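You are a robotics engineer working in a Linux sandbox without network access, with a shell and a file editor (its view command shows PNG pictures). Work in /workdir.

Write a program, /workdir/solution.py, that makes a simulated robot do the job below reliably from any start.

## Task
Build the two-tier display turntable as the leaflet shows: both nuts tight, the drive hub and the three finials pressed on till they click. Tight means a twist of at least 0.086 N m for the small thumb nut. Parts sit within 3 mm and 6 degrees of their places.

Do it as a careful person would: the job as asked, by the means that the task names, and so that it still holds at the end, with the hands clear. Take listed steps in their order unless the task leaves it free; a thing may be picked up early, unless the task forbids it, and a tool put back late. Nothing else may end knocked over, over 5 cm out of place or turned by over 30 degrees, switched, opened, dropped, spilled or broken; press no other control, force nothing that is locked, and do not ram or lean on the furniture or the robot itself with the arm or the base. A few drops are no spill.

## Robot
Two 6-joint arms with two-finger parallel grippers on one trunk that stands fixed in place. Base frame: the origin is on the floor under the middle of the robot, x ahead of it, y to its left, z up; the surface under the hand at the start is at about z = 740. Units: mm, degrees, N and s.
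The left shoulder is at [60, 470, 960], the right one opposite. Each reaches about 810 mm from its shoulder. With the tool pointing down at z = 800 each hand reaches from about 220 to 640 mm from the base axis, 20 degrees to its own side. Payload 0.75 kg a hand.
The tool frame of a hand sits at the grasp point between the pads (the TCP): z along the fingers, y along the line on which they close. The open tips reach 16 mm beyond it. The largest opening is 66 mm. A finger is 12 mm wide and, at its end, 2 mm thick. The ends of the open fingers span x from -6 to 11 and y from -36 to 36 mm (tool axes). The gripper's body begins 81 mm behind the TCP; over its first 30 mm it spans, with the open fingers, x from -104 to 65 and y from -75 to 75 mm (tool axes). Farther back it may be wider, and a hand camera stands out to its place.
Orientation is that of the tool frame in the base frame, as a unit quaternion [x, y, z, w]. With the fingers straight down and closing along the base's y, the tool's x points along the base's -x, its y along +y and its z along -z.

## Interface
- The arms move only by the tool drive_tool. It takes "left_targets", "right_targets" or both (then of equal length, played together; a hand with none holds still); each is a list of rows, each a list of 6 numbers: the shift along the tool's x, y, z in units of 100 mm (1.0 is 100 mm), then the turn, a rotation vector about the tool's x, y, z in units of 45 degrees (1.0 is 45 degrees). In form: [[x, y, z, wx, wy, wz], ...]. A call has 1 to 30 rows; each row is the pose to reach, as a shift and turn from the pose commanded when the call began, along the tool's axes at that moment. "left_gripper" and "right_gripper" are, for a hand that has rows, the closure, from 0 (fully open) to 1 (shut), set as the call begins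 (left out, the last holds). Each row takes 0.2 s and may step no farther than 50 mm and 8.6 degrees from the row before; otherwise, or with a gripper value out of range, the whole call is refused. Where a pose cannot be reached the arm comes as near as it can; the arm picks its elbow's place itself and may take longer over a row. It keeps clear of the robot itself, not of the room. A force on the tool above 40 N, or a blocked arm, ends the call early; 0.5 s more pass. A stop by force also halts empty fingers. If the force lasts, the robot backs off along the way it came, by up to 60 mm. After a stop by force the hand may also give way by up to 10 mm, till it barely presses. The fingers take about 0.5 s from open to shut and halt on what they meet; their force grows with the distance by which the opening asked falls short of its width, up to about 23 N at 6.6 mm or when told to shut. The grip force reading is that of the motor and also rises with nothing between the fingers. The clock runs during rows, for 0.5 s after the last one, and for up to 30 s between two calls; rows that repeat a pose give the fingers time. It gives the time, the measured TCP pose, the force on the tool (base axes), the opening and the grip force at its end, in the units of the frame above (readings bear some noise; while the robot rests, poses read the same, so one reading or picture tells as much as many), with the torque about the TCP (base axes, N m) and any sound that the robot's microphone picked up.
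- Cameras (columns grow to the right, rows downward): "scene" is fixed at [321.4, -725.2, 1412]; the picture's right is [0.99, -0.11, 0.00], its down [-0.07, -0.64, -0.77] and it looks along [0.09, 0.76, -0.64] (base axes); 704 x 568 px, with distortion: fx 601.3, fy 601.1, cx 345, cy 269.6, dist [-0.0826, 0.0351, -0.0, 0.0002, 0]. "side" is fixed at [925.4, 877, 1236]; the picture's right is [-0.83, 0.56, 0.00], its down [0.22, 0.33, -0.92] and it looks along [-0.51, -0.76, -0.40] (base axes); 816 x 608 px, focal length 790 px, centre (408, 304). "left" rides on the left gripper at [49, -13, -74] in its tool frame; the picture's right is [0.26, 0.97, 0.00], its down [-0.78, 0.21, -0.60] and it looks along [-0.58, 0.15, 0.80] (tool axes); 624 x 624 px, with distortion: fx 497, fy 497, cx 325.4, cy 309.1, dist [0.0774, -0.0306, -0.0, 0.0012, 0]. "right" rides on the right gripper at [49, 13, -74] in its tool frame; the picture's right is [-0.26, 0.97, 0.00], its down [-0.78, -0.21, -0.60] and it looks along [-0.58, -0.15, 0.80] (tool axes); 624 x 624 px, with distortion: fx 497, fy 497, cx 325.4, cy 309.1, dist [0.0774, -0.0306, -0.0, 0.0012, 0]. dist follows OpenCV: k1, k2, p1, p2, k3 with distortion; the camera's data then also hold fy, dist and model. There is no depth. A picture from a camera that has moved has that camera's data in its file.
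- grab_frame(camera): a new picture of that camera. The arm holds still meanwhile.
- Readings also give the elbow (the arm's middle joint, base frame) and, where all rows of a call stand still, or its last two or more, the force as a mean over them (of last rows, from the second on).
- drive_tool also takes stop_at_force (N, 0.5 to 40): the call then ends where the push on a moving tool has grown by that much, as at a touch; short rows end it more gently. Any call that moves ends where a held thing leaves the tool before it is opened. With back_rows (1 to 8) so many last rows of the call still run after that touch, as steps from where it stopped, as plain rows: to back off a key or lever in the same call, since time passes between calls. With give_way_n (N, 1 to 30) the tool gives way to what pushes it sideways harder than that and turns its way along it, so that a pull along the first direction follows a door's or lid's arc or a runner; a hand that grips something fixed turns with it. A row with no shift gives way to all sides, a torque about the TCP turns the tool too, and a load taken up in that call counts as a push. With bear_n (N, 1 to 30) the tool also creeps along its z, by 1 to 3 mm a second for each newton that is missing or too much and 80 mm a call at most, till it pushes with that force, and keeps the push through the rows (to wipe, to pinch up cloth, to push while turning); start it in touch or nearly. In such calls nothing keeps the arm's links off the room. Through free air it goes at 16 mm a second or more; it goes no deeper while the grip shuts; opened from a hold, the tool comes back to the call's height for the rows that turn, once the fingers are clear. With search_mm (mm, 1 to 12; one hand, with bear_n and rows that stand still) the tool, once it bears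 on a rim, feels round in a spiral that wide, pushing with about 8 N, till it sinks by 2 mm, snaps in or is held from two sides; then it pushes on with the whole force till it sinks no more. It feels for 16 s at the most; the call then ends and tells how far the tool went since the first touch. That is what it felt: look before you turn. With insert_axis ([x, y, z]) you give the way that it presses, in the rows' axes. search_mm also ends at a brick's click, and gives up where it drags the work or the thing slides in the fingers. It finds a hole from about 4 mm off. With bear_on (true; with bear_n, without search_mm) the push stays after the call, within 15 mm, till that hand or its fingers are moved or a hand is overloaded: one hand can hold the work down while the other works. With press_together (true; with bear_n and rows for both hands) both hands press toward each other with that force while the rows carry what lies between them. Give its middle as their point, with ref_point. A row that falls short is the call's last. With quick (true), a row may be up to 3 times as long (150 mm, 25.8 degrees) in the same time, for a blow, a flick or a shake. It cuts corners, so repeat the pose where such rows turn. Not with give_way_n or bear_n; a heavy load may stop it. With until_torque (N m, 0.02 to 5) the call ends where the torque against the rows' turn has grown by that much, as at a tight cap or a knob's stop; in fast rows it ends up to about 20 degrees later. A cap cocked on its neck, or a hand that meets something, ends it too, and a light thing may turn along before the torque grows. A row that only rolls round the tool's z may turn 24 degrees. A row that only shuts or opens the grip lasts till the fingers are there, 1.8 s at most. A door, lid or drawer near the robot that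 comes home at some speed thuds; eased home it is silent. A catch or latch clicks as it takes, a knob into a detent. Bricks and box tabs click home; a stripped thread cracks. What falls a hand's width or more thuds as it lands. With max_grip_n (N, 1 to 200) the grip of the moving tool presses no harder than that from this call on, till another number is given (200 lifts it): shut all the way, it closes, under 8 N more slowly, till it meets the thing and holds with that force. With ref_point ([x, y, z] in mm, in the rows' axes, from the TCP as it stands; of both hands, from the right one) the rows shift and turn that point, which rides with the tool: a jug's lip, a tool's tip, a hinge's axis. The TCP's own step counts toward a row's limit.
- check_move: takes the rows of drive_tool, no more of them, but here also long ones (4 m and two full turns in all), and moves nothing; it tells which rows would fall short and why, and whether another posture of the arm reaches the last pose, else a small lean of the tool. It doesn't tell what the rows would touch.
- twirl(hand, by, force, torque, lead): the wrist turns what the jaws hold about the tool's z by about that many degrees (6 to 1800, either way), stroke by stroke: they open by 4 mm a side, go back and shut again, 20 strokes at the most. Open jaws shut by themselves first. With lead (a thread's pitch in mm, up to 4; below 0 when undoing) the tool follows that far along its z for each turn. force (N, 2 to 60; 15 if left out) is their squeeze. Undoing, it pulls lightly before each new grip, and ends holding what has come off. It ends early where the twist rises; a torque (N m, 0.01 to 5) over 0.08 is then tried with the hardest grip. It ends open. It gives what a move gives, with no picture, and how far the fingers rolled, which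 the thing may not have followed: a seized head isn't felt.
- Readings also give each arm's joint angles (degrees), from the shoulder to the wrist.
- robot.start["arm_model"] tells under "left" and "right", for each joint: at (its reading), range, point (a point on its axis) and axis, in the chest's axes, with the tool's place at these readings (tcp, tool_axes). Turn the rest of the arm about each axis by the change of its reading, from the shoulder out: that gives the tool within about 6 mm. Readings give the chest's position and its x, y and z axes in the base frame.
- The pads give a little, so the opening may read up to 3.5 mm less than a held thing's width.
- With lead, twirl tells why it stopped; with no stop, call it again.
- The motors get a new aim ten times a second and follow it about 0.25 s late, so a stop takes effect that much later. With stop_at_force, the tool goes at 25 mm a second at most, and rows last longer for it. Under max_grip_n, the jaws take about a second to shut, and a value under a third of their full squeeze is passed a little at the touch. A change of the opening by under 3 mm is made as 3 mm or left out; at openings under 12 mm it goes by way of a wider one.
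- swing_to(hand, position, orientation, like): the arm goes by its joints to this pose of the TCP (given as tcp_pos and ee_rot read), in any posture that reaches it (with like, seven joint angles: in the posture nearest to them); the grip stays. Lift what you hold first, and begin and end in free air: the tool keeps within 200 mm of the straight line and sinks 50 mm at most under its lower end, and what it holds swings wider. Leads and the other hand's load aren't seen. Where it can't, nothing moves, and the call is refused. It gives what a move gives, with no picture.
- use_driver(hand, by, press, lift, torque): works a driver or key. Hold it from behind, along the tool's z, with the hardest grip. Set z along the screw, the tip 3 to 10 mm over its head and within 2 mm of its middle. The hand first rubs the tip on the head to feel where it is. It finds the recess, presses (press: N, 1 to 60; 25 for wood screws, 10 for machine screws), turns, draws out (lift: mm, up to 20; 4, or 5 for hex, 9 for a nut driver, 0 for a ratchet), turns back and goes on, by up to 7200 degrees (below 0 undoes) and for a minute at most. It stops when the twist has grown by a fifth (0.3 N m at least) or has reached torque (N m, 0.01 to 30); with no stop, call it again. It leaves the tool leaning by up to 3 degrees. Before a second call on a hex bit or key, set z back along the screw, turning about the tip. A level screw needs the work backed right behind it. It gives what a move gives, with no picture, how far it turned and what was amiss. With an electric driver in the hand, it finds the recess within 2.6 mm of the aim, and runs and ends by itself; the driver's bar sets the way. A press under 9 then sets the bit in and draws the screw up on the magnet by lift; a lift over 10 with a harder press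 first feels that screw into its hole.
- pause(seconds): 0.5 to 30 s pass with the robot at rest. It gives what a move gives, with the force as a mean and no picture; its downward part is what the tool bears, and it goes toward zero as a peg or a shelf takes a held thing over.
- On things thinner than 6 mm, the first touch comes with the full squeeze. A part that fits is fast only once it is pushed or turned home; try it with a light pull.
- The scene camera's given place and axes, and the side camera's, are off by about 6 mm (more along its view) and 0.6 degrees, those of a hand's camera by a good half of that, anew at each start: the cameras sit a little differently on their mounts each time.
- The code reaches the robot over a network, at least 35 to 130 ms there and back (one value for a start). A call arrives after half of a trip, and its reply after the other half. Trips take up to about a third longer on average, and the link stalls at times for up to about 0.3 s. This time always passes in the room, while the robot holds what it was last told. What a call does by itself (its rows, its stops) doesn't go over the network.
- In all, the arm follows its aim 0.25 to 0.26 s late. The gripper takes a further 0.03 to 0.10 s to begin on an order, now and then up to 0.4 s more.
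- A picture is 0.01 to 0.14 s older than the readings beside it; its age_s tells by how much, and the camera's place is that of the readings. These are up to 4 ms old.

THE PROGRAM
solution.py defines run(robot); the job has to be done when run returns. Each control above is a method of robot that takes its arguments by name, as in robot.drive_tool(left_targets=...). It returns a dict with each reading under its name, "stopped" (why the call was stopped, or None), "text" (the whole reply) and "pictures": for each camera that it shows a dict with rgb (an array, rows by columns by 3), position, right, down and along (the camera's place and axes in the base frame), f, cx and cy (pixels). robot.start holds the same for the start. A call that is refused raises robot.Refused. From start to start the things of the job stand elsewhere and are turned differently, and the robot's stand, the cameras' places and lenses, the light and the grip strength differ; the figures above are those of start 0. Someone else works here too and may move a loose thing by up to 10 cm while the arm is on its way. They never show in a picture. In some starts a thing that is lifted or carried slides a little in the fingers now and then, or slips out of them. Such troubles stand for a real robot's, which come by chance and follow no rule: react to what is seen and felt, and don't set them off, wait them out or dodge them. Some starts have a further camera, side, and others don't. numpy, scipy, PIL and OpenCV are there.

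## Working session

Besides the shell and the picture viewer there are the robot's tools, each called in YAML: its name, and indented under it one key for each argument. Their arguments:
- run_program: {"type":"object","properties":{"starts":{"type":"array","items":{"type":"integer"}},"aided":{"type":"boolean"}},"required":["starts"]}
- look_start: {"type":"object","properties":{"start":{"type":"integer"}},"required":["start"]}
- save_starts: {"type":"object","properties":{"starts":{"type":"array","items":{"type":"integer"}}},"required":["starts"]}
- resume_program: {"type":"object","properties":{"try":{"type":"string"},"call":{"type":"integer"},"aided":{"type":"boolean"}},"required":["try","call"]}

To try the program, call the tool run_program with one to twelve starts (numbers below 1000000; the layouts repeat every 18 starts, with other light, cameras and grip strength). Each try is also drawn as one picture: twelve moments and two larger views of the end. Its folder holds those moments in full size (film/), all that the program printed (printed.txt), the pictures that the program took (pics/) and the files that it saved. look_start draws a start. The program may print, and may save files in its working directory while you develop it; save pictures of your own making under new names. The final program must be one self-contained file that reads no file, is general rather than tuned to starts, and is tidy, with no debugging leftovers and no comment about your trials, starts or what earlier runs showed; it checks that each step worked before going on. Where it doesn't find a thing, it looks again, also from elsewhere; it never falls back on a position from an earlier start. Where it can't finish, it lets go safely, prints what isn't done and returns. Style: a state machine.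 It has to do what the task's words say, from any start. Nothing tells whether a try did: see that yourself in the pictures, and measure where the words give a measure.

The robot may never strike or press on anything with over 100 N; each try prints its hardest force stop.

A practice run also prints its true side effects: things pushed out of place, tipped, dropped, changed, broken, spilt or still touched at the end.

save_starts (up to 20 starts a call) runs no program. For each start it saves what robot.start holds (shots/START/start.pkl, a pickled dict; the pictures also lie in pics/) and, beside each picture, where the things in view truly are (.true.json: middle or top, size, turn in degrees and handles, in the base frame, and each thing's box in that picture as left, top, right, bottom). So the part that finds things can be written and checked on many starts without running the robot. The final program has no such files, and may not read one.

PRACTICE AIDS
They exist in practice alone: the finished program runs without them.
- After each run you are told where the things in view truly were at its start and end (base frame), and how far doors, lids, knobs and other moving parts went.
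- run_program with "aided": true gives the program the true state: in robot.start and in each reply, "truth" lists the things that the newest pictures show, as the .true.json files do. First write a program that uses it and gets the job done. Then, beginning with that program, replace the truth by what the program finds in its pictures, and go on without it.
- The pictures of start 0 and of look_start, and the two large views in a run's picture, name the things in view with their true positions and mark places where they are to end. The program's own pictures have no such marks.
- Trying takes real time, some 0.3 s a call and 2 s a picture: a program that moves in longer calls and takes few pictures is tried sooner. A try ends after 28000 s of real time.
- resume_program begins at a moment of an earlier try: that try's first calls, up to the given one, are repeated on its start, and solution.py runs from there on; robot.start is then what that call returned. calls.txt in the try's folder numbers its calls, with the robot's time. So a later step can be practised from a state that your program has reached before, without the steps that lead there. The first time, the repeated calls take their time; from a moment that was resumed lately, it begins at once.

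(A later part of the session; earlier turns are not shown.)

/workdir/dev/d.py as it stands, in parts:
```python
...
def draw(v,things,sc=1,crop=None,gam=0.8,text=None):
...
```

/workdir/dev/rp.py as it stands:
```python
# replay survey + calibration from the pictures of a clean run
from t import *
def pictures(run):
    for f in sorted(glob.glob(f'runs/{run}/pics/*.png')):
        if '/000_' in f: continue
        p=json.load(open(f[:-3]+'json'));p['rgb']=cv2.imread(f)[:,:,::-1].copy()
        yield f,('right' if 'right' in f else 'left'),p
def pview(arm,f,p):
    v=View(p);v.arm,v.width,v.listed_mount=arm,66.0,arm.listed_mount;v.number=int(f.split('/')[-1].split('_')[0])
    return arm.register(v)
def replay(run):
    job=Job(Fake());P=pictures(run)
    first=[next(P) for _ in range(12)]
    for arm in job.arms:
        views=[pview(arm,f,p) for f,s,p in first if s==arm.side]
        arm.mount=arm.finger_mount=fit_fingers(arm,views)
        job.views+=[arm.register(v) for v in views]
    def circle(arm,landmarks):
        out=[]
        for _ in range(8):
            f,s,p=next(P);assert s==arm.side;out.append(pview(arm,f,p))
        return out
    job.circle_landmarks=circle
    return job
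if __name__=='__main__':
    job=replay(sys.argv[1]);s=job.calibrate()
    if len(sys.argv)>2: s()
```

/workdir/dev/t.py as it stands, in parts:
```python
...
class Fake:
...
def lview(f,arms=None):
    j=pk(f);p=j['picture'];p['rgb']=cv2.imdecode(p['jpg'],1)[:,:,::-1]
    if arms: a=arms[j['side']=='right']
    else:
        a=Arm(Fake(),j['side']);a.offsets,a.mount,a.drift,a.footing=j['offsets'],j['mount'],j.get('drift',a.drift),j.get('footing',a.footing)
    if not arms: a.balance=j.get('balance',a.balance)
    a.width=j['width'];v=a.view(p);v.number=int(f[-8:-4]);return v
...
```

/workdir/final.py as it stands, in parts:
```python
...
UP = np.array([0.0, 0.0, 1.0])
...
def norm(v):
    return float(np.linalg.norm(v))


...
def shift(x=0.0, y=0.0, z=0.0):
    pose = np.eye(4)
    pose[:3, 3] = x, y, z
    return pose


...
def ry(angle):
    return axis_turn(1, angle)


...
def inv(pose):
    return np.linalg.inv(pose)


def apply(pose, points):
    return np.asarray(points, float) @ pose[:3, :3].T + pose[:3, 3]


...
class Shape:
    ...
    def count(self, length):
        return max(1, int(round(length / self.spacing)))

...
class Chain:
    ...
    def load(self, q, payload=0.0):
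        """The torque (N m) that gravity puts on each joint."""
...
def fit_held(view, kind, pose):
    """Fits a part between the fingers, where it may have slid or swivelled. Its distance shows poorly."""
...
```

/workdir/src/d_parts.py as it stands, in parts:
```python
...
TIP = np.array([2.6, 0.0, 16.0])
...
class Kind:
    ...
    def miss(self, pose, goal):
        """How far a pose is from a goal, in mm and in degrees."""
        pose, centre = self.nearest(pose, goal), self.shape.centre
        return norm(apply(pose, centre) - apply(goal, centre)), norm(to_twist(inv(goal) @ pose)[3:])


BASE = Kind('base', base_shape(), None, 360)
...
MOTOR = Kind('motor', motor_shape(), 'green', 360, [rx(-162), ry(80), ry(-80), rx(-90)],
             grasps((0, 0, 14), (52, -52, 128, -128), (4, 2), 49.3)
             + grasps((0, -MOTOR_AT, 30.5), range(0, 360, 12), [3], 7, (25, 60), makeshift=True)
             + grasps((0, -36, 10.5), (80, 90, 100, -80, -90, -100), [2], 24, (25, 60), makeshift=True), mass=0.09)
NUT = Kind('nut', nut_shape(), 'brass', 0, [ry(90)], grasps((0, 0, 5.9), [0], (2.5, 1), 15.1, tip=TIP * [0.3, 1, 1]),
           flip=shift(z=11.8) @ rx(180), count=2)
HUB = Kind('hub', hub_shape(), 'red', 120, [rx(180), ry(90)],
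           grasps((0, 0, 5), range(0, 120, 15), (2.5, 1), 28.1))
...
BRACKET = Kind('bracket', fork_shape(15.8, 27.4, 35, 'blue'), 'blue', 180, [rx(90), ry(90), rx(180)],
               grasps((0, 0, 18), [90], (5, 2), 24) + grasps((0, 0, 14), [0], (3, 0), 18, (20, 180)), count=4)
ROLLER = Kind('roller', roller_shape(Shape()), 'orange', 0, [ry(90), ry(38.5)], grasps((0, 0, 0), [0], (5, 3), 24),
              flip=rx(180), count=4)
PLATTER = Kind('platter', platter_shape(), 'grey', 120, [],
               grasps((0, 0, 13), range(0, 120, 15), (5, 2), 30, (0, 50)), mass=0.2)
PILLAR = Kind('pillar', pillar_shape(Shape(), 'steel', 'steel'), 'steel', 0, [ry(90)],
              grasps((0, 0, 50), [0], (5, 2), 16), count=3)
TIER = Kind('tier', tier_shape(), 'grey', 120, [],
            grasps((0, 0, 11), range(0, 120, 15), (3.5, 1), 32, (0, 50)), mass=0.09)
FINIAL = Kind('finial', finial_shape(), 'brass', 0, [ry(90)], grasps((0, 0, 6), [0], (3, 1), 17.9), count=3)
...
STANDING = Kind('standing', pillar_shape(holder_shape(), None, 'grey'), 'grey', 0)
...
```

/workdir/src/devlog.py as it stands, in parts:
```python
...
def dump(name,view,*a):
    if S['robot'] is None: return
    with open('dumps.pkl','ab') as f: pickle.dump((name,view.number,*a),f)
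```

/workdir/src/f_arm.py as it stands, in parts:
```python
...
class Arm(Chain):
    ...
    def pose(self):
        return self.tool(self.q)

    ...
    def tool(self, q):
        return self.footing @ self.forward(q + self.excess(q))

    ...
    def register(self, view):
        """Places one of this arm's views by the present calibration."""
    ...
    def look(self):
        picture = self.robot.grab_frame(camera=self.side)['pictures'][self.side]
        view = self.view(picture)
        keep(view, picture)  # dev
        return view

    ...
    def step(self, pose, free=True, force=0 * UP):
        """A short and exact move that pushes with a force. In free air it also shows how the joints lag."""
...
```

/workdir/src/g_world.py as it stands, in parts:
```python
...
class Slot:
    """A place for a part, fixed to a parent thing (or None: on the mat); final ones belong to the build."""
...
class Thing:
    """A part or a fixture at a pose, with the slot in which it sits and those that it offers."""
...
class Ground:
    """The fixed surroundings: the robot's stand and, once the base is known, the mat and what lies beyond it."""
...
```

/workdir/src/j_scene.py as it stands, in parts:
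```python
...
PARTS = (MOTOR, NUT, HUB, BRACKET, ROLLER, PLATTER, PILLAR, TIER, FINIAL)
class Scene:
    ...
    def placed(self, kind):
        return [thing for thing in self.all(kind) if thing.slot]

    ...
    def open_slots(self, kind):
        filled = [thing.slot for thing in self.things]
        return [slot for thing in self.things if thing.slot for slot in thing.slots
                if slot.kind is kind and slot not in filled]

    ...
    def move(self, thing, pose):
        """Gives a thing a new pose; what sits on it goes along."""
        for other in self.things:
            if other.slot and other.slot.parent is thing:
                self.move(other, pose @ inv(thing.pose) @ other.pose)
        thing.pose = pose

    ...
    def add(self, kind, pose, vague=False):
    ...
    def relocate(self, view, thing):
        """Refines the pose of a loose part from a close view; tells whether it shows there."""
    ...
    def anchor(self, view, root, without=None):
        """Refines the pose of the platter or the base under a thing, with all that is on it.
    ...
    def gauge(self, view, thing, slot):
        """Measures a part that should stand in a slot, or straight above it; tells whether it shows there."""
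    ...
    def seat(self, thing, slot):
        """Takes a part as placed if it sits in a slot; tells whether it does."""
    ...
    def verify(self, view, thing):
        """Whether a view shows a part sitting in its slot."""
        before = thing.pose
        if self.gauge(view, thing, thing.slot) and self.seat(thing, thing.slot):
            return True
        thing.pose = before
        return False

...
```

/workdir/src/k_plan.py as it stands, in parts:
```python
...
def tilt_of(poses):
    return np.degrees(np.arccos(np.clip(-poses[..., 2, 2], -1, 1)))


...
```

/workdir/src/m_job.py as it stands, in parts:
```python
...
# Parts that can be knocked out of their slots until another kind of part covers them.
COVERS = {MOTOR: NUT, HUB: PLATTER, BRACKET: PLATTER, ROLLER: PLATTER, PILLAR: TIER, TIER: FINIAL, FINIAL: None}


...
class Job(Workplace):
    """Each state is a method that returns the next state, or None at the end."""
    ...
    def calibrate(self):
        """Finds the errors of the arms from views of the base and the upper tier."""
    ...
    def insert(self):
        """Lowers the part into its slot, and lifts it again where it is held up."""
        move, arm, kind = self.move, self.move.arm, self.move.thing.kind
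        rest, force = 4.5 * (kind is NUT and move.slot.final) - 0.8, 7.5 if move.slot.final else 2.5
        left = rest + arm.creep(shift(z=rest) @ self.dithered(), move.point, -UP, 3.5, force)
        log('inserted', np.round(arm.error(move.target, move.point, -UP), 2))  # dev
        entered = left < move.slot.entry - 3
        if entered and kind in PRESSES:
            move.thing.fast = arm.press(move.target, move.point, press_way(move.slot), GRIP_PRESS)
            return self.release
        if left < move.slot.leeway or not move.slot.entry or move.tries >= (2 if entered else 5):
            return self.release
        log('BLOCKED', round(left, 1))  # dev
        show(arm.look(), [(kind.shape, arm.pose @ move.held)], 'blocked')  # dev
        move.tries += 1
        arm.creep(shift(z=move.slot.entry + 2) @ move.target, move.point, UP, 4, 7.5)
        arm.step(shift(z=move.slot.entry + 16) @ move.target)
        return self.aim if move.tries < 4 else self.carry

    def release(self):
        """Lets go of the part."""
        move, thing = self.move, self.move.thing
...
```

View /tmp/z.png

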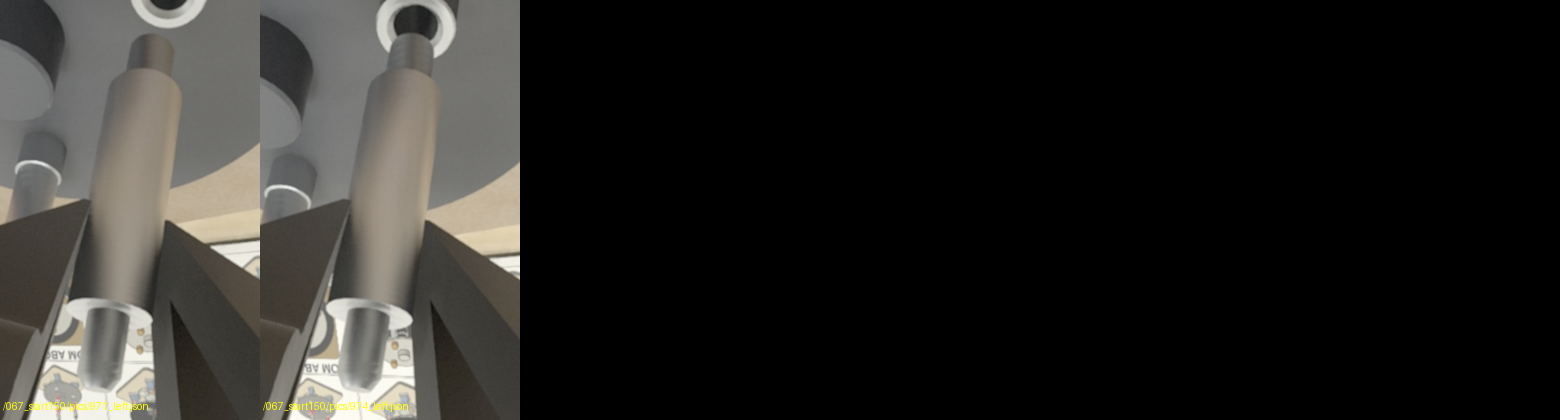

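```bash
cd /workdir && export OMP_NUM_THREADS=1 && sed -i 's/for f in sorted(glob.glob(f.runs\/{run}\/pics\/\*.png.)):/for f in sorted(glob.glob(f"runs\/{run}\/pics\/*.png"),key=lambda f:int(f.split("\/")[-1].split("_")[0])):/' dev/rp.py && cat > dev/y7.py <<'E'
from rp import *
import pickle
job=replay('067_start153');job.calibrate()
job.views=[]
for a in job.arms: print(a.side,{k:(np.round(v,2) if isinstance(v,(np.ndarray,float)) and np.size(v)<15 else None) for k,v in vars(a).items() if isinstance(v,(np.ndarray,float)) and np.size(v)<15})
pickle.dump(([{k:v for k,v in vars(a).items() if k!='robot'} for a in job.arms],job.scene.things[0].pose,job.scene.things[1].pose),open('/tmp/c153.pkl','wb'))
E
time python dev/y7.py 2>&1 | tail -40 | cut -c1-260; cat dev/t.py; grep -n "def fit_near" -A12 src/*.py | cut -d- -f3-; grep -n "def fit_held" -A12 src/*.py | cut -d- -f3-; grep -n "def best_yaw" -A16 src/*.py | cut -d- -f3-; grep -n "def move(" -A16 src/j_scene.py
```

```text
large base 5 0.46 0.79 868 [491.83 141.06 760.5    0.48  -0.46   0.48]
large tier 8 0.57 0.79 351 [ 619.   -179.48  763.44   -0.36   -1.51   -4.09]
   yaw 0.87 11 0.0 6.8 0.87
   yaw 0.88 11 0.0 6.9 0.88
   yaw 0.86 11 0.0 6.7 0.86
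   yaw 0.88 11 0.0 6.9 0.88
   yaw 0.82 11 0.0 6.2 0.82
   yaw 0.32 33 9.0 13.7 0.67
   yaw 0.32 33 9.0 13.7 0.67
   yaw 0.32 33 9.0 13.6 0.66
calibrated 25 rms [0.5 0.3 0.2 0.5 0.4 0.3 0.4 0.5 0.3 0.3 0.4 0.4 0.4 0.9 0.3 0.3 0.3 0.8 0.4 0.4 0.3 0.4 0.3 0.2 0.3] [[-0.42 -0.21  0.42  0.5  -0.12 -0.6 ]
 [ 3.08  1.84  1.4   0.04 -0.    0.01]
 [-0.16 -0.29  0.27  0.08 -0.01  0.  ]
 [ 0.26 -0.17  0.21  0.13  0.73 -4.23]
 [ 8.87  1.56  0.77 -0.02 -0.02 -0.01]
 [ 0.04 -0.28  0.09 -0.17  0.06 -0.  ]] [array([493.14, 143.21, 761.74,  -0.06,  -0.02,   0.27]), array([ 599.36, -165.9 ,  762.84,   -0.02,   -0.04,    0.26])]
turns [12.05, 9.68, 9.6, 9.59]
   yaw 0.88 11 0.0 6.9 0.88
calibrated 25 rms [0.5 0.2 0.2 0.6 0.4 0.3 0.4 0.6 0.2 0.3 0.4 0.4 0.4 0.9 0.3 0.3 0.4 0.8 0.4 0.4 0.3 0.4 0.3 0.2 0.3] [[-0.46 -0.2   0.42  0.5  -0.13 -0.6 ]
 [ 2.42  2.48  1.5   0.02  0.    0.01]
 [-0.17 -0.3   0.27  0.08 -0.01  0.  ]
 [ 0.3  -0.18  0.22  0.12  0.74 -4.23]
 [ 8.91  2.28  0.7  -0.02 -0.   -0.01]
 [ 0.05 -0.27  0.07 -0.17  0.05 -0.  ]] [array([492.69, 144.17, 761.77,  -0.06,  -0.02,   0.31]), array([ 599.11, -164.81,  762.85,   -0.03,   -0.04,    0.3 ])]
turns [12.05, 9.7, 9.62, 9.6]
left {'shoulder': array([ 60., 470., 960.]), 'offsets': array([-0.46, -0.2 ,  0.42,  0.5 , -0.13, -0.6 ]), 'drift': array([2.42, 2.48, 1.5 ]), 'bias': array([[0., 0., 0., 0., 0., 0.],
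       [0., 0., 0., 0., 0., 0.]]), 'way': array([0., 0., 0., 0., 0., 0.]), 'payload': np.float64(0.0), 'balance': array([0.93, 1.  , 1.07]), 'q': array([52.02, 18.07, 80.02,  0.02, 82.71, 51.93]), 'width': np.float64(65.9), 'aim': array([52.02, 18.07, 80.02,  
right {'shoulder': array([  60., -470.,  960.]), 'offsets': array([ 0.3 , -0.18,  0.22,  0.12,  0.74, -4.23]), 'drift': array([8.91, 2.28, 0.7 ]), 'bias': array([[0., 0., 0., 0., 0., 0.],
       [0., 0., 0., 0., 0., 0.]]), 'way': array([0., 0., 0., 0., 0., 0.]), 'payload': np.float64(0.0), 'balance': array([1.03, 1.  , 1.01]), 'q': array([28.18, 16.6 , 81.34, -0.01, 82.91, 27.99]), 'width': np.float64(65.9), 'aim': array([28.18, 16.6 , 81.34, -
import sys;sys.path.insert(0,'/workdir/src');sys.path.insert(0,'/workdir/dev')
import pickle,glob,time,json
from m_job import *
import devlog
from mont import mont
from d import pk,draw,top
class Fake:
    Refused=RuntimeError
    def __init__(s,n=1): s.start=pk(f'/workdir/shots/{n}/start.pkl')
def lview(f,arms=None):
    j=pk(f);p=j['picture'];p['rgb']=cv2.imdecode(p['jpg'],1)[:,:,::-1]
    if arms: a=arms[j['side']=='right']
    else:
        a=Arm(Fake(),j['side']);a.offsets,a.mount,a.drift,a.footing=j['offsets'],j['mount'],j.get('drift',a.drift),j.get('footing',a.footing)
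    if not arms: a.balance=j.get('balance',a.balance)
    a.width=j['width'];v=a.view(p);v.number=int(f[-8:-4]);return v
def crop(v,P,half,things=(),sc=400,gam=0.75,text=None):
    c=v.project(np.array(P,float));r=max(half*v.f/np.linalg.norm(P-v.pose[:3,3]),6)
    im=cv2.resize(draw(v,list(things),sc/2/int(r),(*c,r),gam=gam),(sc,sc),interpolation=cv2.INTER_AREA)
    if text: cv2.putText(im,text,(3,14),0,0.45,(0,0,0),3);cv2.putText(im,text,(3,14),0,0.45,(0,255,255),1)
    return im
def load(run,n=None):
    job=devlog.restore(sorted(glob.glob(f'runs/{run}/ck/*.pkl'))[0] if n is None else f'runs/{run}/ck/{n:04d}.pkl');job.views=[lview(f,job.arms) for f in sorted(glob.glob(f'runs/{run}/views/*.pkl'))[:28]];return job
def truth(start):
    out={}
    for f in glob.glob(f'shots/{start%18}/pics/*true.json'):
        j=json.load(open(f))
        for t in j if isinstance(j,list) else j['things']: out[(t['name'],*t['centre'])]=t
    return list(out.values())
src/h_find.py:79:def fit_near(view, shape, pose, up, others):
    """The fit of a large shape that lies within a few mm of a pose; up is the doubt about its height."""
    stiffness, best = doubt(pose, [3, 3, up, 0.3, 0.3, 1.5]), None
    starts = [pose, view.slide(shape, pose, 10, others)[0]] + [shift(*polar(3, a)) @ pose for a in range(0, 360, 90)]
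    for number, start in enumerate(starts):
        fit = view.fit(shape, start, stiffness, (3, 2, 1.3, 1.2), others, pose)
        best = fit if best is None or fit.score > best.score else best
        if best.score > (0.62 if number else 0.7):
            break
    return best


def find_moved(view, shape, pose, others):
src/i_spot.py:156:def fit_held(view, kind, pose):
    """Fits a part between the fingers, where it may have slid or swivelled. Its distance shows poorly."""
    scale, shape, fits = view.scale_at(apply(view.tool, TIP)), copy(kind.shape), []
    coarse, fine, pivot = view.shrunk(1.5 / scale), view.shrunk(3.5 / scale), view.tool @ shift(*TIP - 4 * UP)
    shape.colours = [colour.replace('brass', '') for colour in shape.colours]
    for pitch in (0, 0, -10, 10, -25, 25):
        guess = start = pivot @ ry(pitch) @ inv(pivot) @ pose
        stiffness = doubt(start, [6, 0.7, 6, 1.5, 3, 3], pivot)
        if fits:
            guess = coarse.slide(kind.shape, start, 8)[0]
            guess = coarse.fit(kind.shape, guess, stiffness, (3, 2, 1.3), (), start).pose
        fits.append(fine.fit(shape, guess, stiffness, (3.5, 2.5, 1.5, 1.2)[bool(fits):], (), start))
        fits[-1].rank -= np.dot(kind.miss(fits[-1].pose, pose), (0.015, 0.01))
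src/h_find.py:41:def best_yaw(view, shape, pose, others=(), least_gain=5):
    """By how much to turn a disc about its axis so that its three holes, sleeves or pillars lie where they show.

    A turn has to make least_gain more edge samples fit.
    """
    coarse = view.shrunk(1.4 / view.scale_at(pose[:3, 3]))

    def agreement(yaw):
        edges = coarse.edges(shape, pose @ rz(yaw), others)
        marks = np.abs(np.linalg.norm(edges.points[:, :2], axis=1) - PILLAR_RADIUS) < 10
        return coarse.agreement(edges, pose @ rz(yaw))[marks] if marks.any() else np.zeros(1)

    here = agreement(0)
    if here.mean() > 0.42 and len(here) > 20:
        return 0.0
    gain, yaw = max(((agreement(yaw) - 0.25).sum(), yaw) for yaw in np.arange(-60, 60, 1.5))
    log('   yaw', round(here.mean(), 2), len(here), yaw, round(gain, 1), agreement(yaw).mean().round(2))  # dev
51:    def move(self, thing, pose):
52-        """Gives a thing a new pose; what sits on it goes along."""
53-        for other in self.things:
54-            if other.slot and other.slot.parent is thing:
55-                self.move(other, pose @ inv(thing.pose) @ other.pose)
56-        thing.pose = pose
57-
58-    def heights(self, *without):
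59-        """The map of heights without some things. Lost parts stay in it until they are found."""
60-        self.lost = [thing for thing in self.lost if thing.kind in self.missing()]
61-        return Heights([thing for thing in self.things + self.lost if thing not in without], self.ground, *without[:1])
62-
63-    def ahead(self, kind):
64-        """This scene with the build as it will stand when a kind of part has its turn."""
65-        future = copy(self)
66-        future.things = list(self.things)
67-        for earlier in PARTS[:PARTS.index(kind)]:
real	0m20.212s
user	0m19.766s
sys	0m0.621s
```

```bash
cd /workdir && export OMP_NUM_THREADS=1 && cat > dev/y8.py <<'E'
from rp import *
import pickle
def setup():
    job=Job(Fake());A,bp,tp=pickle.load(open('/tmp/c153.pkl','rb'))
    for a,v in zip(job.arms,A):
        for k in ('offsets','drift','mount','footing','balance','finger_mount'):
            if k in v: setattr(a,k,v[k])
    sc=job.scene;base=Thing(BASE,bp);base.slot=Slot(BASE,None,bp,0);sc.things,sc.ground=[base,Thing(TIER,tp)],Ground(bp)
    for kind in PARTS[:PARTS.index(PLATTER)]:
        for slot in sc.open_slots(kind):
            t=Thing(kind,slot.pose);t.slot,t.fast=slot,True;sc.things.append(t)
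    return job
def V(job,n,w=66):
    f=f'runs/067_start153/pics/{n}_left.png';p=json.load(open(f[:-3]+'json'));p['rgb']=cv2.imread(f)[:,:,::-1].copy()
    v=pview(job.arms[0],f,p);v.width=w;return job.arms[0].register(v)
if __name__=='__main__':
    job=setup();sc=job.scene;hub=sc.placed(HUB)[0]
    for n in (972,975):
        v=V(job,n);sc.anchor(v,hub);sc.verify(v,hub);print(n,'base',sc.things[0].pose[:3,3])
    slot=sc.open_slots(PLATTER)[0];p=Thing(PLATTER,slot.pose);p.slot=slot;sc.things.append(p)
    v=V(job,1006);sc.anchor(v,hub,p);print(sc.gauge(v,p,slot),sc.seat(p,slot),p.pose[:3,3],sc.things[0].pose[:3,3])
    ims=[cv2.resize(draw(v,[p.body],1),(780,780))]
    pil=Thing(PILLAR,shift(507,-57,sc.floor+3));sc.things.append(pil)
    held=None
    for n in (1028,1031,1048):
        v=V(job,n,15)
        s=min(p.slots,key=lambda s:norm((s.pose-v.tool@shift(*TIP))[:2,3]))
        if held is None:
            c=[fit_held(v,PILLAR,shift(*(apply(v.tool,TIP-5*UP)-h*UP))) for h in (46,50,54,58)]
            print([(round(f.score,2),(f.pose-s.pose)[:3,3].round(1)) for f in c])
            held=inv(v.tool)@max(c,key=lambda f:f.score).pose
        f=fit_held(v,PILLAR,v.tool@held);held=inv(v.tool)@f.pose;pil.pose=f.pose
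        print(n,'held',round(f.score,2),(f.pose-s.pose)[:3,3].round(1),f.pose[:3,2].round(3),'tip on pillar',apply(inv(held),TIP).round(1), 'tilt',tilt_of(v.tool))
        print(sc.anchor(v,p,pil),(f.pose-s.pose)[:3,3].round(1))
        ims.append(cv2.resize(draw(v,[p.body,pil.body],1),(780,780)))
    cv2.imwrite('/tmp/z.png',np.vstack([np.hstack(ims[:2]),np.hstack(ims[2:])])[:,:,::-1])
E
python dev/y8.py 2>&1 | cut -c1-220
```

```text
anchor base 0.53 2184 [ 0.34 -0.06  0.36  0.13  0.18 -0.16]
gauge hub 0.52 293 [ 0.26 -0.11  0.18] [-0.54  0.42 -0.53]
972 base [493.03 144.11 762.14]
anchor base 0.56 1679 [ 0.04  0.03  0.02 -0.01  0.09 -0.14]
gauge hub 0.59 304 [0.01 0.03 0.57] [ 0.52 -0.06  0.13]
975 base [493.07 144.14 761.79]
anchor base 0.96 111 [-0.54  0.15 -0.2   0.01 -0.03  0.27]
gauge platter 0.78 453 [-0.32 -1.35  0.26] [0.01 0.11 0.81]
True True [492.19 143.   803.48] [492.53 144.29 761.58]
[(0.13, array([-0.9, -0.2, 26.9])), (0.18, array([-0.1, -0.4, 22.5])), (0.43, array([-1.4,  0.8, 13.6])), (0.43, array([-1.4,  0.8, 13.6]))]
1028 held 0.43 [-1.4  0.8 13.5] [ 0.04 -0.04  1.  ] tip on pillar [ 1.  -0.7 55.7] tilt 34.8531141302574
anchor platter 0.96 72 [ 0.22 -0.04  0.3  -0.01 -0.06  0.15]
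True [-1.6  0.8 13.1]
1031 held 0.44 [-0.4  0.2  6.8] [ 0.03 -0.04  1.  ] tip on pillar [ 1.  -0.7 55.7] tilt 35.020054681578785
anchor platter 0.92 78 [-0.77  0.12  0.44  0.02 -0.12 -0.1 ]
True [ 0.3 -0.2  6.6]
1048 held 0.45 [ 1.9 -1.1 14.3] [-0.02  0.01  1.  ] tip on pillar [ 1.  -0.6 56. ] tilt 34.55206381760279
anchor platter 0.19 79 [ 5.53 -0.6   0.39 -0.01 -0.02 -0.15]
False [ 1.9 -1.1 14.3]
```

View /tmp/z.png

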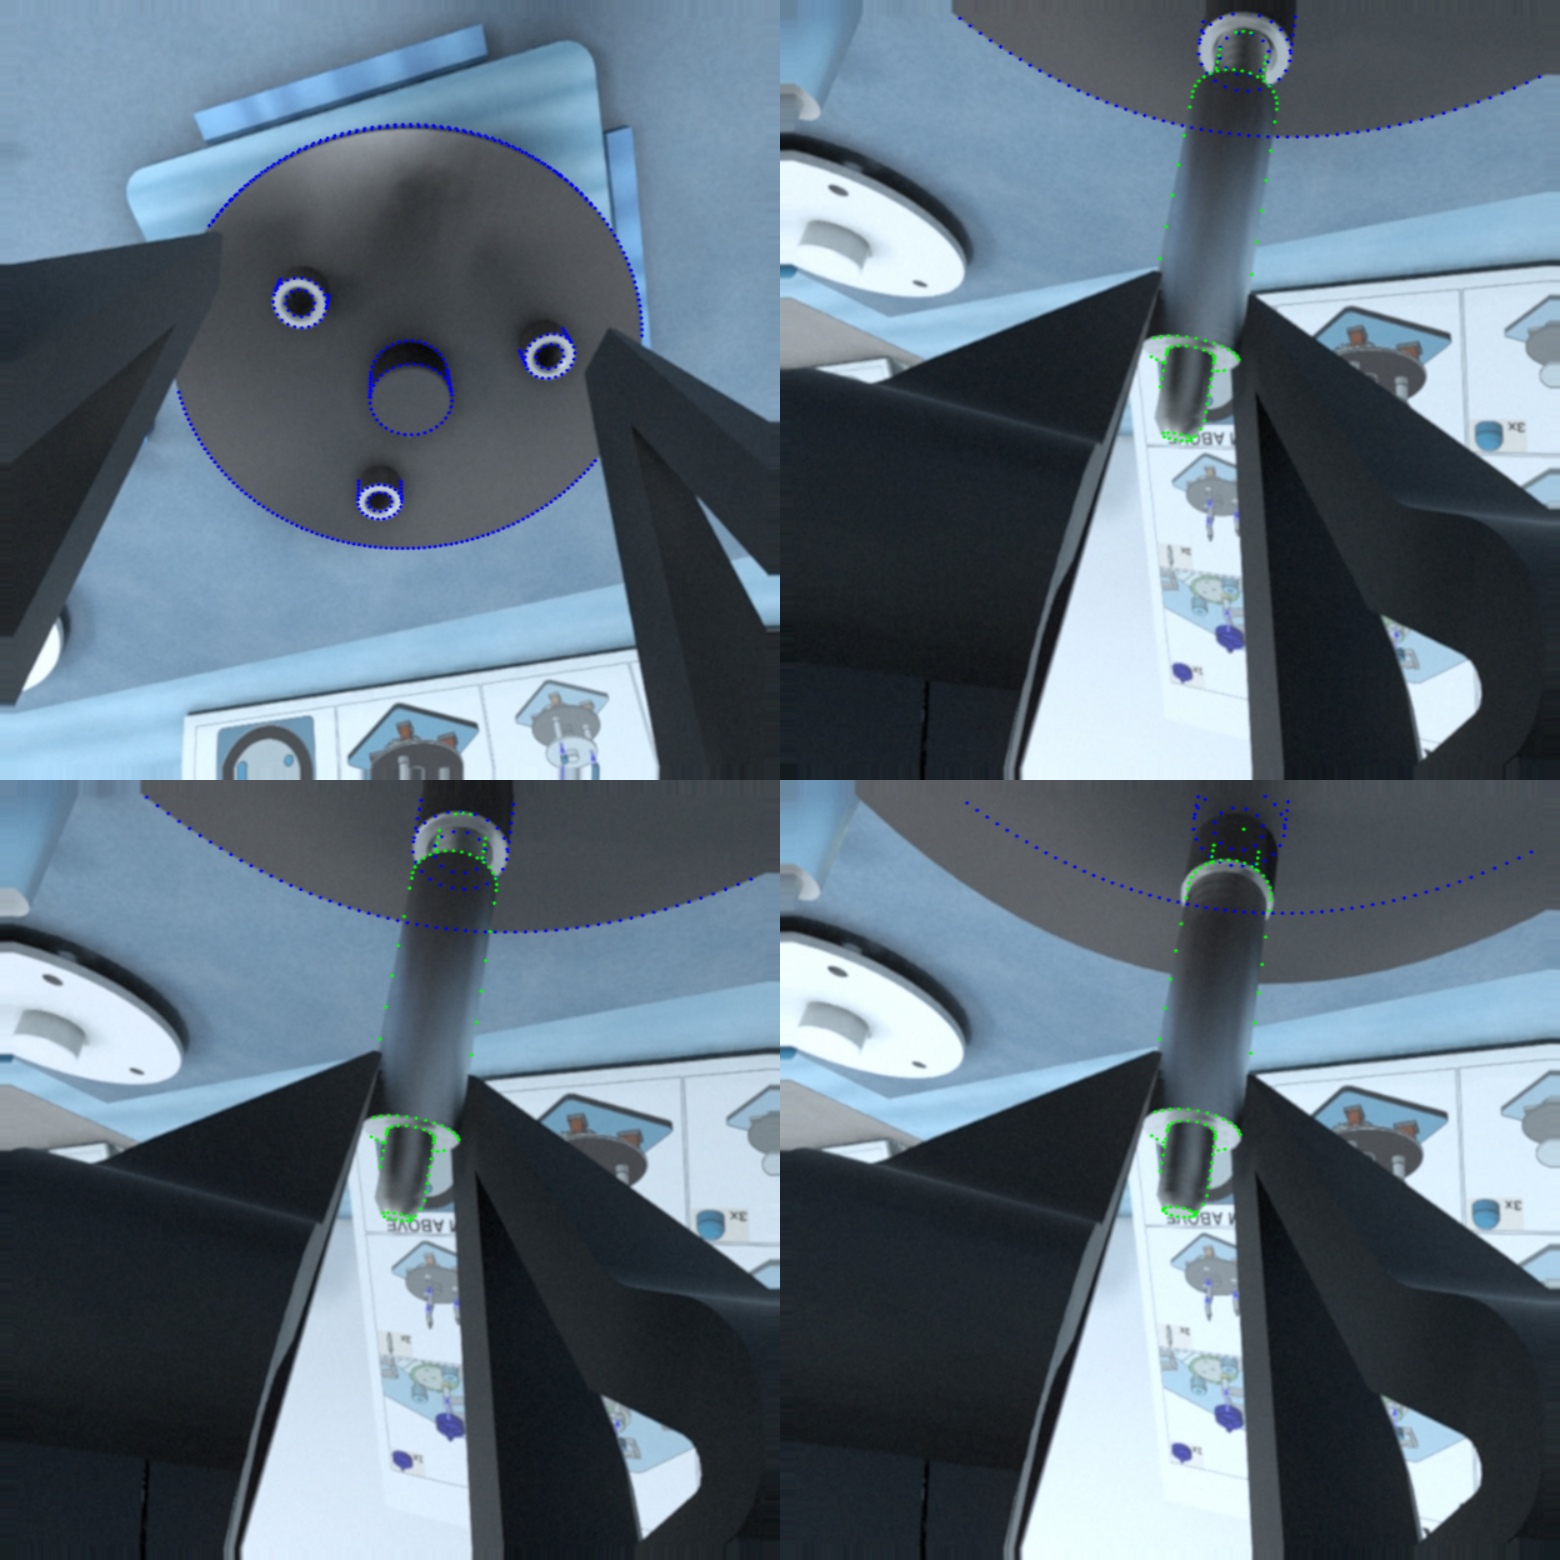

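```bash
cd /workdir && export OMP_NUM_THREADS=1 && cat > dev/y9.py <<'E'
from y8 import *
job=setup();sc=job.scene
sc.add(STANDING,shift(507.9,-56,sc.floor))
pil=[t for t in sc.things if t.kind is PILLAR][0]
for n in (1008,1014):
    v=V(job,n,30);print(sc.relocate(v,pil),pil.pose[:3,3].round(1),'tip',apply(inv(pil.pose)@v.tool,TIP).round(1),'axis',(inv(pil.pose)@v.tool)[:3,2].round(2))
    t=apply(inv(pil.pose)@v.tool,TIP);a=(inv(pil.pose)@v.tool)[:3,2];s=-t[:2]@a[:2]/(a[:2]@a[:2]);print('  meets axis at',(t+s*a).round(1))
E
python dev/y9.py | cut -c1-200; sed -n 156,175p src/i_spot.py; grep -n "def slide" -A22 src/c_view.py; grep -h "held" runs/05[5-9]*/log.txt runs/06[0-3]*/log.txt | awk '{print $5}' | awk '{printf "%.1f\n",$1}' | sort -n | uniq -c; for d in runs/05[1-9]* runs/06[0-3]*; do [ -f $d/log.txt ] && awk -v d=$(basename $d) '/relocate/{k=$5} / held /{if ($5<0.36) print d,k,$0}' $d/log.txt; done | cut -c1-120 | tail -40
```

```text
found pillar  [508. -56. 789.] [0. 0. 0.]
relocate standing 0.45 238 [ 0.53  0.6   0.46  0.09 -0.16 -0.  ]
True [508.4 -55.4 750.7] tip [-18.3   9.6  78.6] axis [ 0.51 -0.28 -0.82]
  meets axis at [-0.1 -0.2 49.4]
relocate standing 0.45 242 [ 0.11 -0.17  0.02 -0.04  0.09 -0.  ]
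True [508.5 -55.6 750.8] tip [-9.8  4.9 66.7] axis [ 0.5  -0.27 -0.82]
  meets axis at [-0.2 -0.3 51.1]
def fit_held(view, kind, pose):
    """Fits a part between the fingers, where it may have slid or swivelled. Its distance shows poorly."""
    scale, shape, fits = view.scale_at(apply(view.tool, TIP)), copy(kind.shape), []
    coarse, fine, pivot = view.shrunk(1.5 / scale), view.shrunk(3.5 / scale), view.tool @ shift(*TIP - 4 * UP)
    shape.colours = [colour.replace('brass', '') for colour in shape.colours]
    for pitch in (0, 0, -10, 10, -25, 25):
        guess = start = pivot @ ry(pitch) @ inv(pivot) @ pose
        stiffness = doubt(start, [6, 0.7, 6, 1.5, 3, 3], pivot)
        if fits:
            guess = coarse.slide(kind.shape, start, 8)[0]
            guess = coarse.fit(kind.shape, guess, stiffness, (3, 2, 1.3), (), start).pose
        fits.append(fine.fit(shape, guess, stiffness, (3.5, 2.5, 1.5, 1.2)[bool(fits):], (), start))
        fits[-1].rank -= np.dot(kind.miss(fits[-1].pose, pose), (0.015, 0.01))
        if len(fits) > 1 and max(fit.rank for fit in fits) > 0.55:
            break
    best = max(fits, key=lambda fit: fit.rank)
    centre = apply(best.pose, shape.centre)
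    ray, moved = unit(centre - view.pose[:3, 3]), centre - apply(pose, shape.centre)
    likely = 0.5 + shape.radius / 20 + norm(np.cross(moved, ray))
    best.pose = shift(*(np.clip(moved @ ray, -likely, likely) - moved @ ray) * ray) @ best.pose
188:    def slide(self, shape, pose, reach, others=()):
189-        """Shifts a shape across the picture, by up to reach pixels, to where its edges fit best."""
190-        edges = self.edges(shape, pose, others)
191-        if len(edges.points) < 8:
192-            return pose, 0.0
193-        uv, normal = self.locate(edges, pose)
194-        offsets = np.arange(-reach, reach + 1, 2.0)
195-        moves = np.stack(np.meshgrid(offsets, offsets), -1).reshape(-1, 2)
196-        chosen, score = np.arange(0, len(uv), len(uv) // 200 + 1), 0
197-        for rows in np.array_split(chosen, min(len(moves) // 1000 + 1, 8)):
198-            grid = uv[rows, None] + moves
199-            a, b = (sample(self.lab, grid + 2 * side * normal[rows, None]) for side in (-1, 1))
200-            contrast = np.linalg.norm(b - a, axis=2) / (0.5 * (a + b)[..., 0] + 30)
201-            quality = contrast**2 / (contrast**2 + 0.12**2)
202-            for name, sign in edges.signs.items():
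203-                inward = (sign[:, None] * normal)[rows, None]
204-                quality *= np.where(sign[rows, None], self.border(name, grid, inward), 1)
205-            score += quality.sum(0) / len(chosen)
206-        centre = apply(pose, edges.points.mean(0))
207-        offset = centre - self.pose[:3, 3]
208-        ray = self.rays(self.project(centre) + moves[score.argmax()])
209-        return shift(*(ray * norm(offset) - offset)) @ pose, float(score.max())
210-
      4 0.0
      4 0.3
     21 0.4
     53 0.5
    128 0.6
    317 0.7
    259 0.8
     91 0.9
      1 1.0
053_start77 pillar [1109 1426s 2253r] held 0.31 [-1.5   0.06  1.15  0.2   1.35 -0.24]
053_start77 pillar [1112 1428s 2257r] held 0.32 [-0.19  0.02  0.12 -0.02  0.45  0.02]
054_start85 pillar [1046 1377s 2128r] held 0.35 [-0.04  0.01  0.06  0.08  0.04 -0.08]
062_start124 pillar [1014 1302s 2053r] held 0.33 [-0.63  0.09  0.06  0.12  1.08 -0.15]
062_start124 pillar [1017 1304s 2056r] held 0.34 [-0.08  0.02  0.06 -0.02  0.16  0.02]
063_start132 standing [981 1350s 2345r] held 0.33 [-0.03 -0.03 -0.49 -0.43 -0.21  0.36]
063_start132 standing [984 1351s 2349r] held 0.34 [-0.2  -0.07  0.28 -0.04  0.31  0.03]
```

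```bash
cd /workdir && export OMP_NUM_THREADS=1 && cat dev/ed.py && python - <<'E'
def sub(f,a,b):
    s=open(f).read();assert s.count(a)==1,(a,s.count(a));open(f,'w').write(s.replace(a,b))
f='src/i_spot.py'
sub(f,"""    for pitch in (0, 0, -10, 10, -25, 25):
        guess = start = pivot @ ry(pitch) @ inv(pivot) @ pose
""","""    swivels, sinkings = [(pitch, 0) for pitch in (0, 0, -10, 10, -25, 25)], [(0, 4), (0, 8), (0, 12)]
    for pitch, sunk in swivels + sinkings * (kind is PILLAR):
        guess = start = shift(z=-sunk) @ pivot @ ry(pitch) @ inv(pivot) @ pose
""")
sub(f,"""np.dot(kind.miss(fits[-1].pose, pose), (0.015, 0.01))""","""np.dot(kind.miss(shift(z=0.6 * sunk) @ fits[-1].pose, pose), (0.015, 0.01))""")
f='src/m_job.py'
sub(f,"""COVERS = {MOTOR: NUT, HUB: PLATTER, BRACKET: PLATTER, ROLLER: PLATTER, PILLAR: TIER, TIER: FINIAL, FINIAL: None}
""","""COVERS = {MOTOR: NUT, HUB: PLATTER, BRACKET: PLATTER, ROLLER: PLATTER, PLATTER: PILLAR, PILLAR: TIER, TIER: FINIAL,
          FINIAL: None}
""")
sub(f,'''        """Lowers the part into its slot, and lifts it again where it is held up."""
''','''        """Lowers the part into its slot, and lifts it again where it is held up.

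        A pillar that has entered is left to sink by itself, as it would bind in its sleeve. Where the build comes
        up with a lifted part, both are set down again.
        """
''')
sub(f,"""        if left < move.slot.leeway or not move.slot.entry or move.tries >= (2 if entered else 5):
""","""        retries = 5 if not entered else 0 if kind is PILLAR else 2
        if left < move.slot.leeway or not move.slot.entry or move.tries >= retries:
""")
sub(f,"""        arm.step(shift(z=move.slot.entry + 16) @ move.target)
        return self.aim""","""        arm.step(shift(z=move.slot.entry + 16) @ move.target)
        if move.slot.final and self.scene.anchor(arm.look(), move.slot.parent, move.thing) is False:
            move.tries, self.unsure = 5, True
            return self.insert
        return self.aim""")
E
for d in runs/05[1-9]* runs/06[0-3]*; do [ -f $d/log.txt ] && awk -v d=$(basename $d) '/relocate/{k=$5} / held /{h=1; next} /anchor/{if (h && $6<0.42 && $7>=40) print d,k,$0; h=0}' $d/log.txt; done | cut -c1-120 | tail; cat dev/devlog.py | head -60
```

```text
def sub(path,a,b,n=1):
    path='/workdir/src/'+path;s=open(path).read(); assert s.count(a)==n,(path,a,s.count(a)); open(path,'w').write(s.replace(a,b))
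def between(path,a,b,new):
    path='/workdir/src/'+path;s=open(path).read(); i=s.index(a); j=s.index(b,i) if b else len(s); open(path,'w').write(s[:i]+new+s[j:])cat: dev/devlog.py: No such file or directory
```

```bash
cd /workdir && export OMP_NUM_THREADS=1 && cat > dev/z1.py <<'E'
from y8 import *
devlog.S['loud']=False
part=int(sys.argv[1])
def test(name,v):
    c=[fit_held(v,PILLAR,shift(*(apply(v.tool,TIP-5*UP)-50*UP)))]
    ref=fit_held(v,PILLAR,c[0].pose);out=[]
    for s in (0,3,6,10,13):
        f=fit_held(v,PILLAR,shift(z=s)@ref.pose);out.append(f'{f.score:.2f}/{norm((f.pose-ref.pose)[:3,3]):.1f}')
    print(name,round(ref.score,2),apply(inv(ref.pose)@v.tool,TIP).round(1),' '.join(out),flush=True)
if part==0:
    job=setup()
    for n in (1028,1031,1048): test(n,V(job,n,15))
for d in sorted(glob.glob('runs/06[23]*'))[part::2]:
    k='';ns=[]
    for l in open(d+'/log.txt'):
        w=l.split()
        if len(w)>4 and w[3]=='relocate': k=w[4]
        if len(w)>4 and w[3]=='held' and k in('pillar','standing'): ns.append(int(w[0][1:]));k=''
    for n in ns[::2]:
        test(d[-3:]+' '+str(n),lview(f'{d}/views/{n:04d}.pkl'))
E
(python dev/z1.py 0 > /tmp/z0.txt 2>&1 &) ; time python dev/z1.py 1 > /tmp/z1.txt 2>&1; sleep 8; cat /tmp/z0.txt /tmp/z1.txt | cut -c1-150
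```

```text
1028 0.43 [ 1.  -0.7 55.7] 0.43/0.0 0.43/0.0 0.43/0.0 0.43/0.0 0.43/0.0
1031 0.44 [ 1.1 -0.7 55.6] 0.44/0.0 0.44/0.0 0.44/0.0 0.44/0.0 0.44/0.0
1048 0.45 [ 1.2 -0.7 55.9] 0.45/0.0 0.45/0.0 0.45/0.0 0.45/0.0 0.45/0.0
124 491 0.25 [-5.  -1.4 44.5] 0.25/0.5 0.26/0.7 0.24/2.4 0.24/5.4 0.24/7.7
124 972 0.49 [ 2.7 -1.5 45.5] 0.49/0.0 0.49/0.0 0.49/0.0 0.49/0.0 0.49/0.0
126 922 0.41 [ 2.6  2.4 46.1] 0.41/0.0 0.41/0.0 0.41/0.0 0.41/0.0 0.41/0.0
126 1011 0.46 [ 1.  -1.6 44.7] 0.46/0.0 0.46/0.0 0.46/0.0 0.46/0.0 0.46/0.0
128 892 0.67 [ 0.8 -0.9 45.2] 0.67/0.0 0.67/0.0 0.67/0.0 0.67/0.0 0.67/0.0
128 969 0.6 [ 0.9  1.5 44.3] 0.60/0.0 0.60/0.0 0.60/0.0 0.60/0.0 0.60/0.0
130 805 0.49 [-0.8  0.8 43.6] 0.49/0.0 0.49/0.0 0.49/0.3 0.49/2.1 0.49/3.4
130 887 0.65 [ 0.2 -0.1 46. ] 0.65/0.0 0.64/0.0 0.64/0.0 0.65/0.0 0.65/0.0
132 892 0.4 [ 2.3 -1.1 45.9] 0.40/0.0 0.40/0.0 0.40/0.0 0.40/0.0 0.40/0.0
132 981 0.34 [ 2.   3.  45.5] 0.34/0.0 0.34/0.0 0.34/0.0 0.34/0.0 0.33/0.0
134 774 0.67 [-0.2  0.2 44.1] 0.67/0.0 0.67/0.0 0.67/0.0 0.67/1.0 0.67/2.1
134 853 0.7 [ 1.  -0.5 45.4] 0.70/0.0 0.70/0.0 0.70/0.0 0.70/0.0 0.70/0.0
136 1147 0.58 [ 1.2  1.1 45.3] 0.58/0.0 0.58/0.0 0.58/0.0 0.58/0.0 0.58/0.0
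136 1221 0.46 [ 0.3  0.2 43.8] 0.46/0.0 0.46/0.0 0.46/0.0 0.46/0.7 0.46/1.6
138 812 0.45 [ 1.4 -0.8 46. ] 0.45/0.0 0.45/0.0 0.45/0.0 0.45/0.0 0.45/0.0
138 897 0.53 [ 2.9 -1.6 46.2] 0.53/0.0 0.53/0.0 0.53/0.0 0.53/0.0 0.53/0.0
125 834 0.7 [-1.   0.6 44. ] 0.70/0.0 0.70/0.0 0.70/0.0 0.70/0.0 0.70/0.5
125 916 0.66 [ 0.8  0.2 45.5] 0.66/0.0 0.65/0.0 0.66/0.0 0.65/0.0 0.65/0.0
127 889 0.41 [ 2.6  3.2 44.5] 0.41/0.0 0.41/0.0 0.42/0.0 0.41/0.0 0.31/2.1
127 974 0.42 [ 1.2 -0.6 45.5] 0.42/0.0 0.42/0.0 0.42/0.0 0.42/0.0 0.42/0.0
129 892 0.51 [ 1.5 -0.8 46.3] 0.51/0.0 0.51/0.0 0.51/0.0 0.51/0.0 0.51/0.0
129 976 0.57 [ 1.8  2.6 46.3] 0.57/0.0 0.57/0.0 0.57/0.0 0.57/0.0 0.57/0.0
131 488 0.15 [-3.1 -0.2 49.7] 0.15/1.7 0.13/3.2 0.18/6.5 0.24/13.4 0.24/13.2
131 948 0.39 [-2.9 -2.4 46.9] 0.39/0.0 0.39/0.2 0.39/0.2 0.39/0.2 0.38/0.5
133 911 0.51 [ 2.1 -1.1 46. ] 0.51/0.0 0.51/0.0 0.51/0.0 0.51/0.0 0.51/0.0
133 995 0.53 [ 1.5 -0.8 45.3] 0.53/0.0 0.53/0.0 0.53/0.0 0.53/0.0 0.53/0.0
135 910 0.38 [ 1.8 -0.8 45.7] 0.39/0.0 0.38/0.0 0.39/0.0 0.38/0.0 0.38/0.0
135 988 0.56 [ 0.9  1.5 44.6] 0.56/0.0 0.56/0.0 0.56/0.0 0.56/0.0 0.56/0.0
137 874 0.48 [ 1.  -0.6 46. ] 0.48/0.0 0.48/0.0 0.48/0.0 0.48/0.0 0.48/0.0
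137 957 0.45 [ 1.3 -1.4 46.5] 0.45/0.0 0.45/0.0 0.45/0.0 0.45/0.0 0.45/0.0
139 125 0.24 [-4.5 -0.9 45.6] 0.23/0.8 0.23/1.2 0.24/2.9 0.24/4.7 0.19/5.8
139 941 0.38 [ 1.2  3.7 46.8] 0.38/0.0 0.38/0.0 0.38/0.0 0.38/0.0 0.38/0.0
real	0m10.659s
user	0m10.337s
sys	0m0.179s
```

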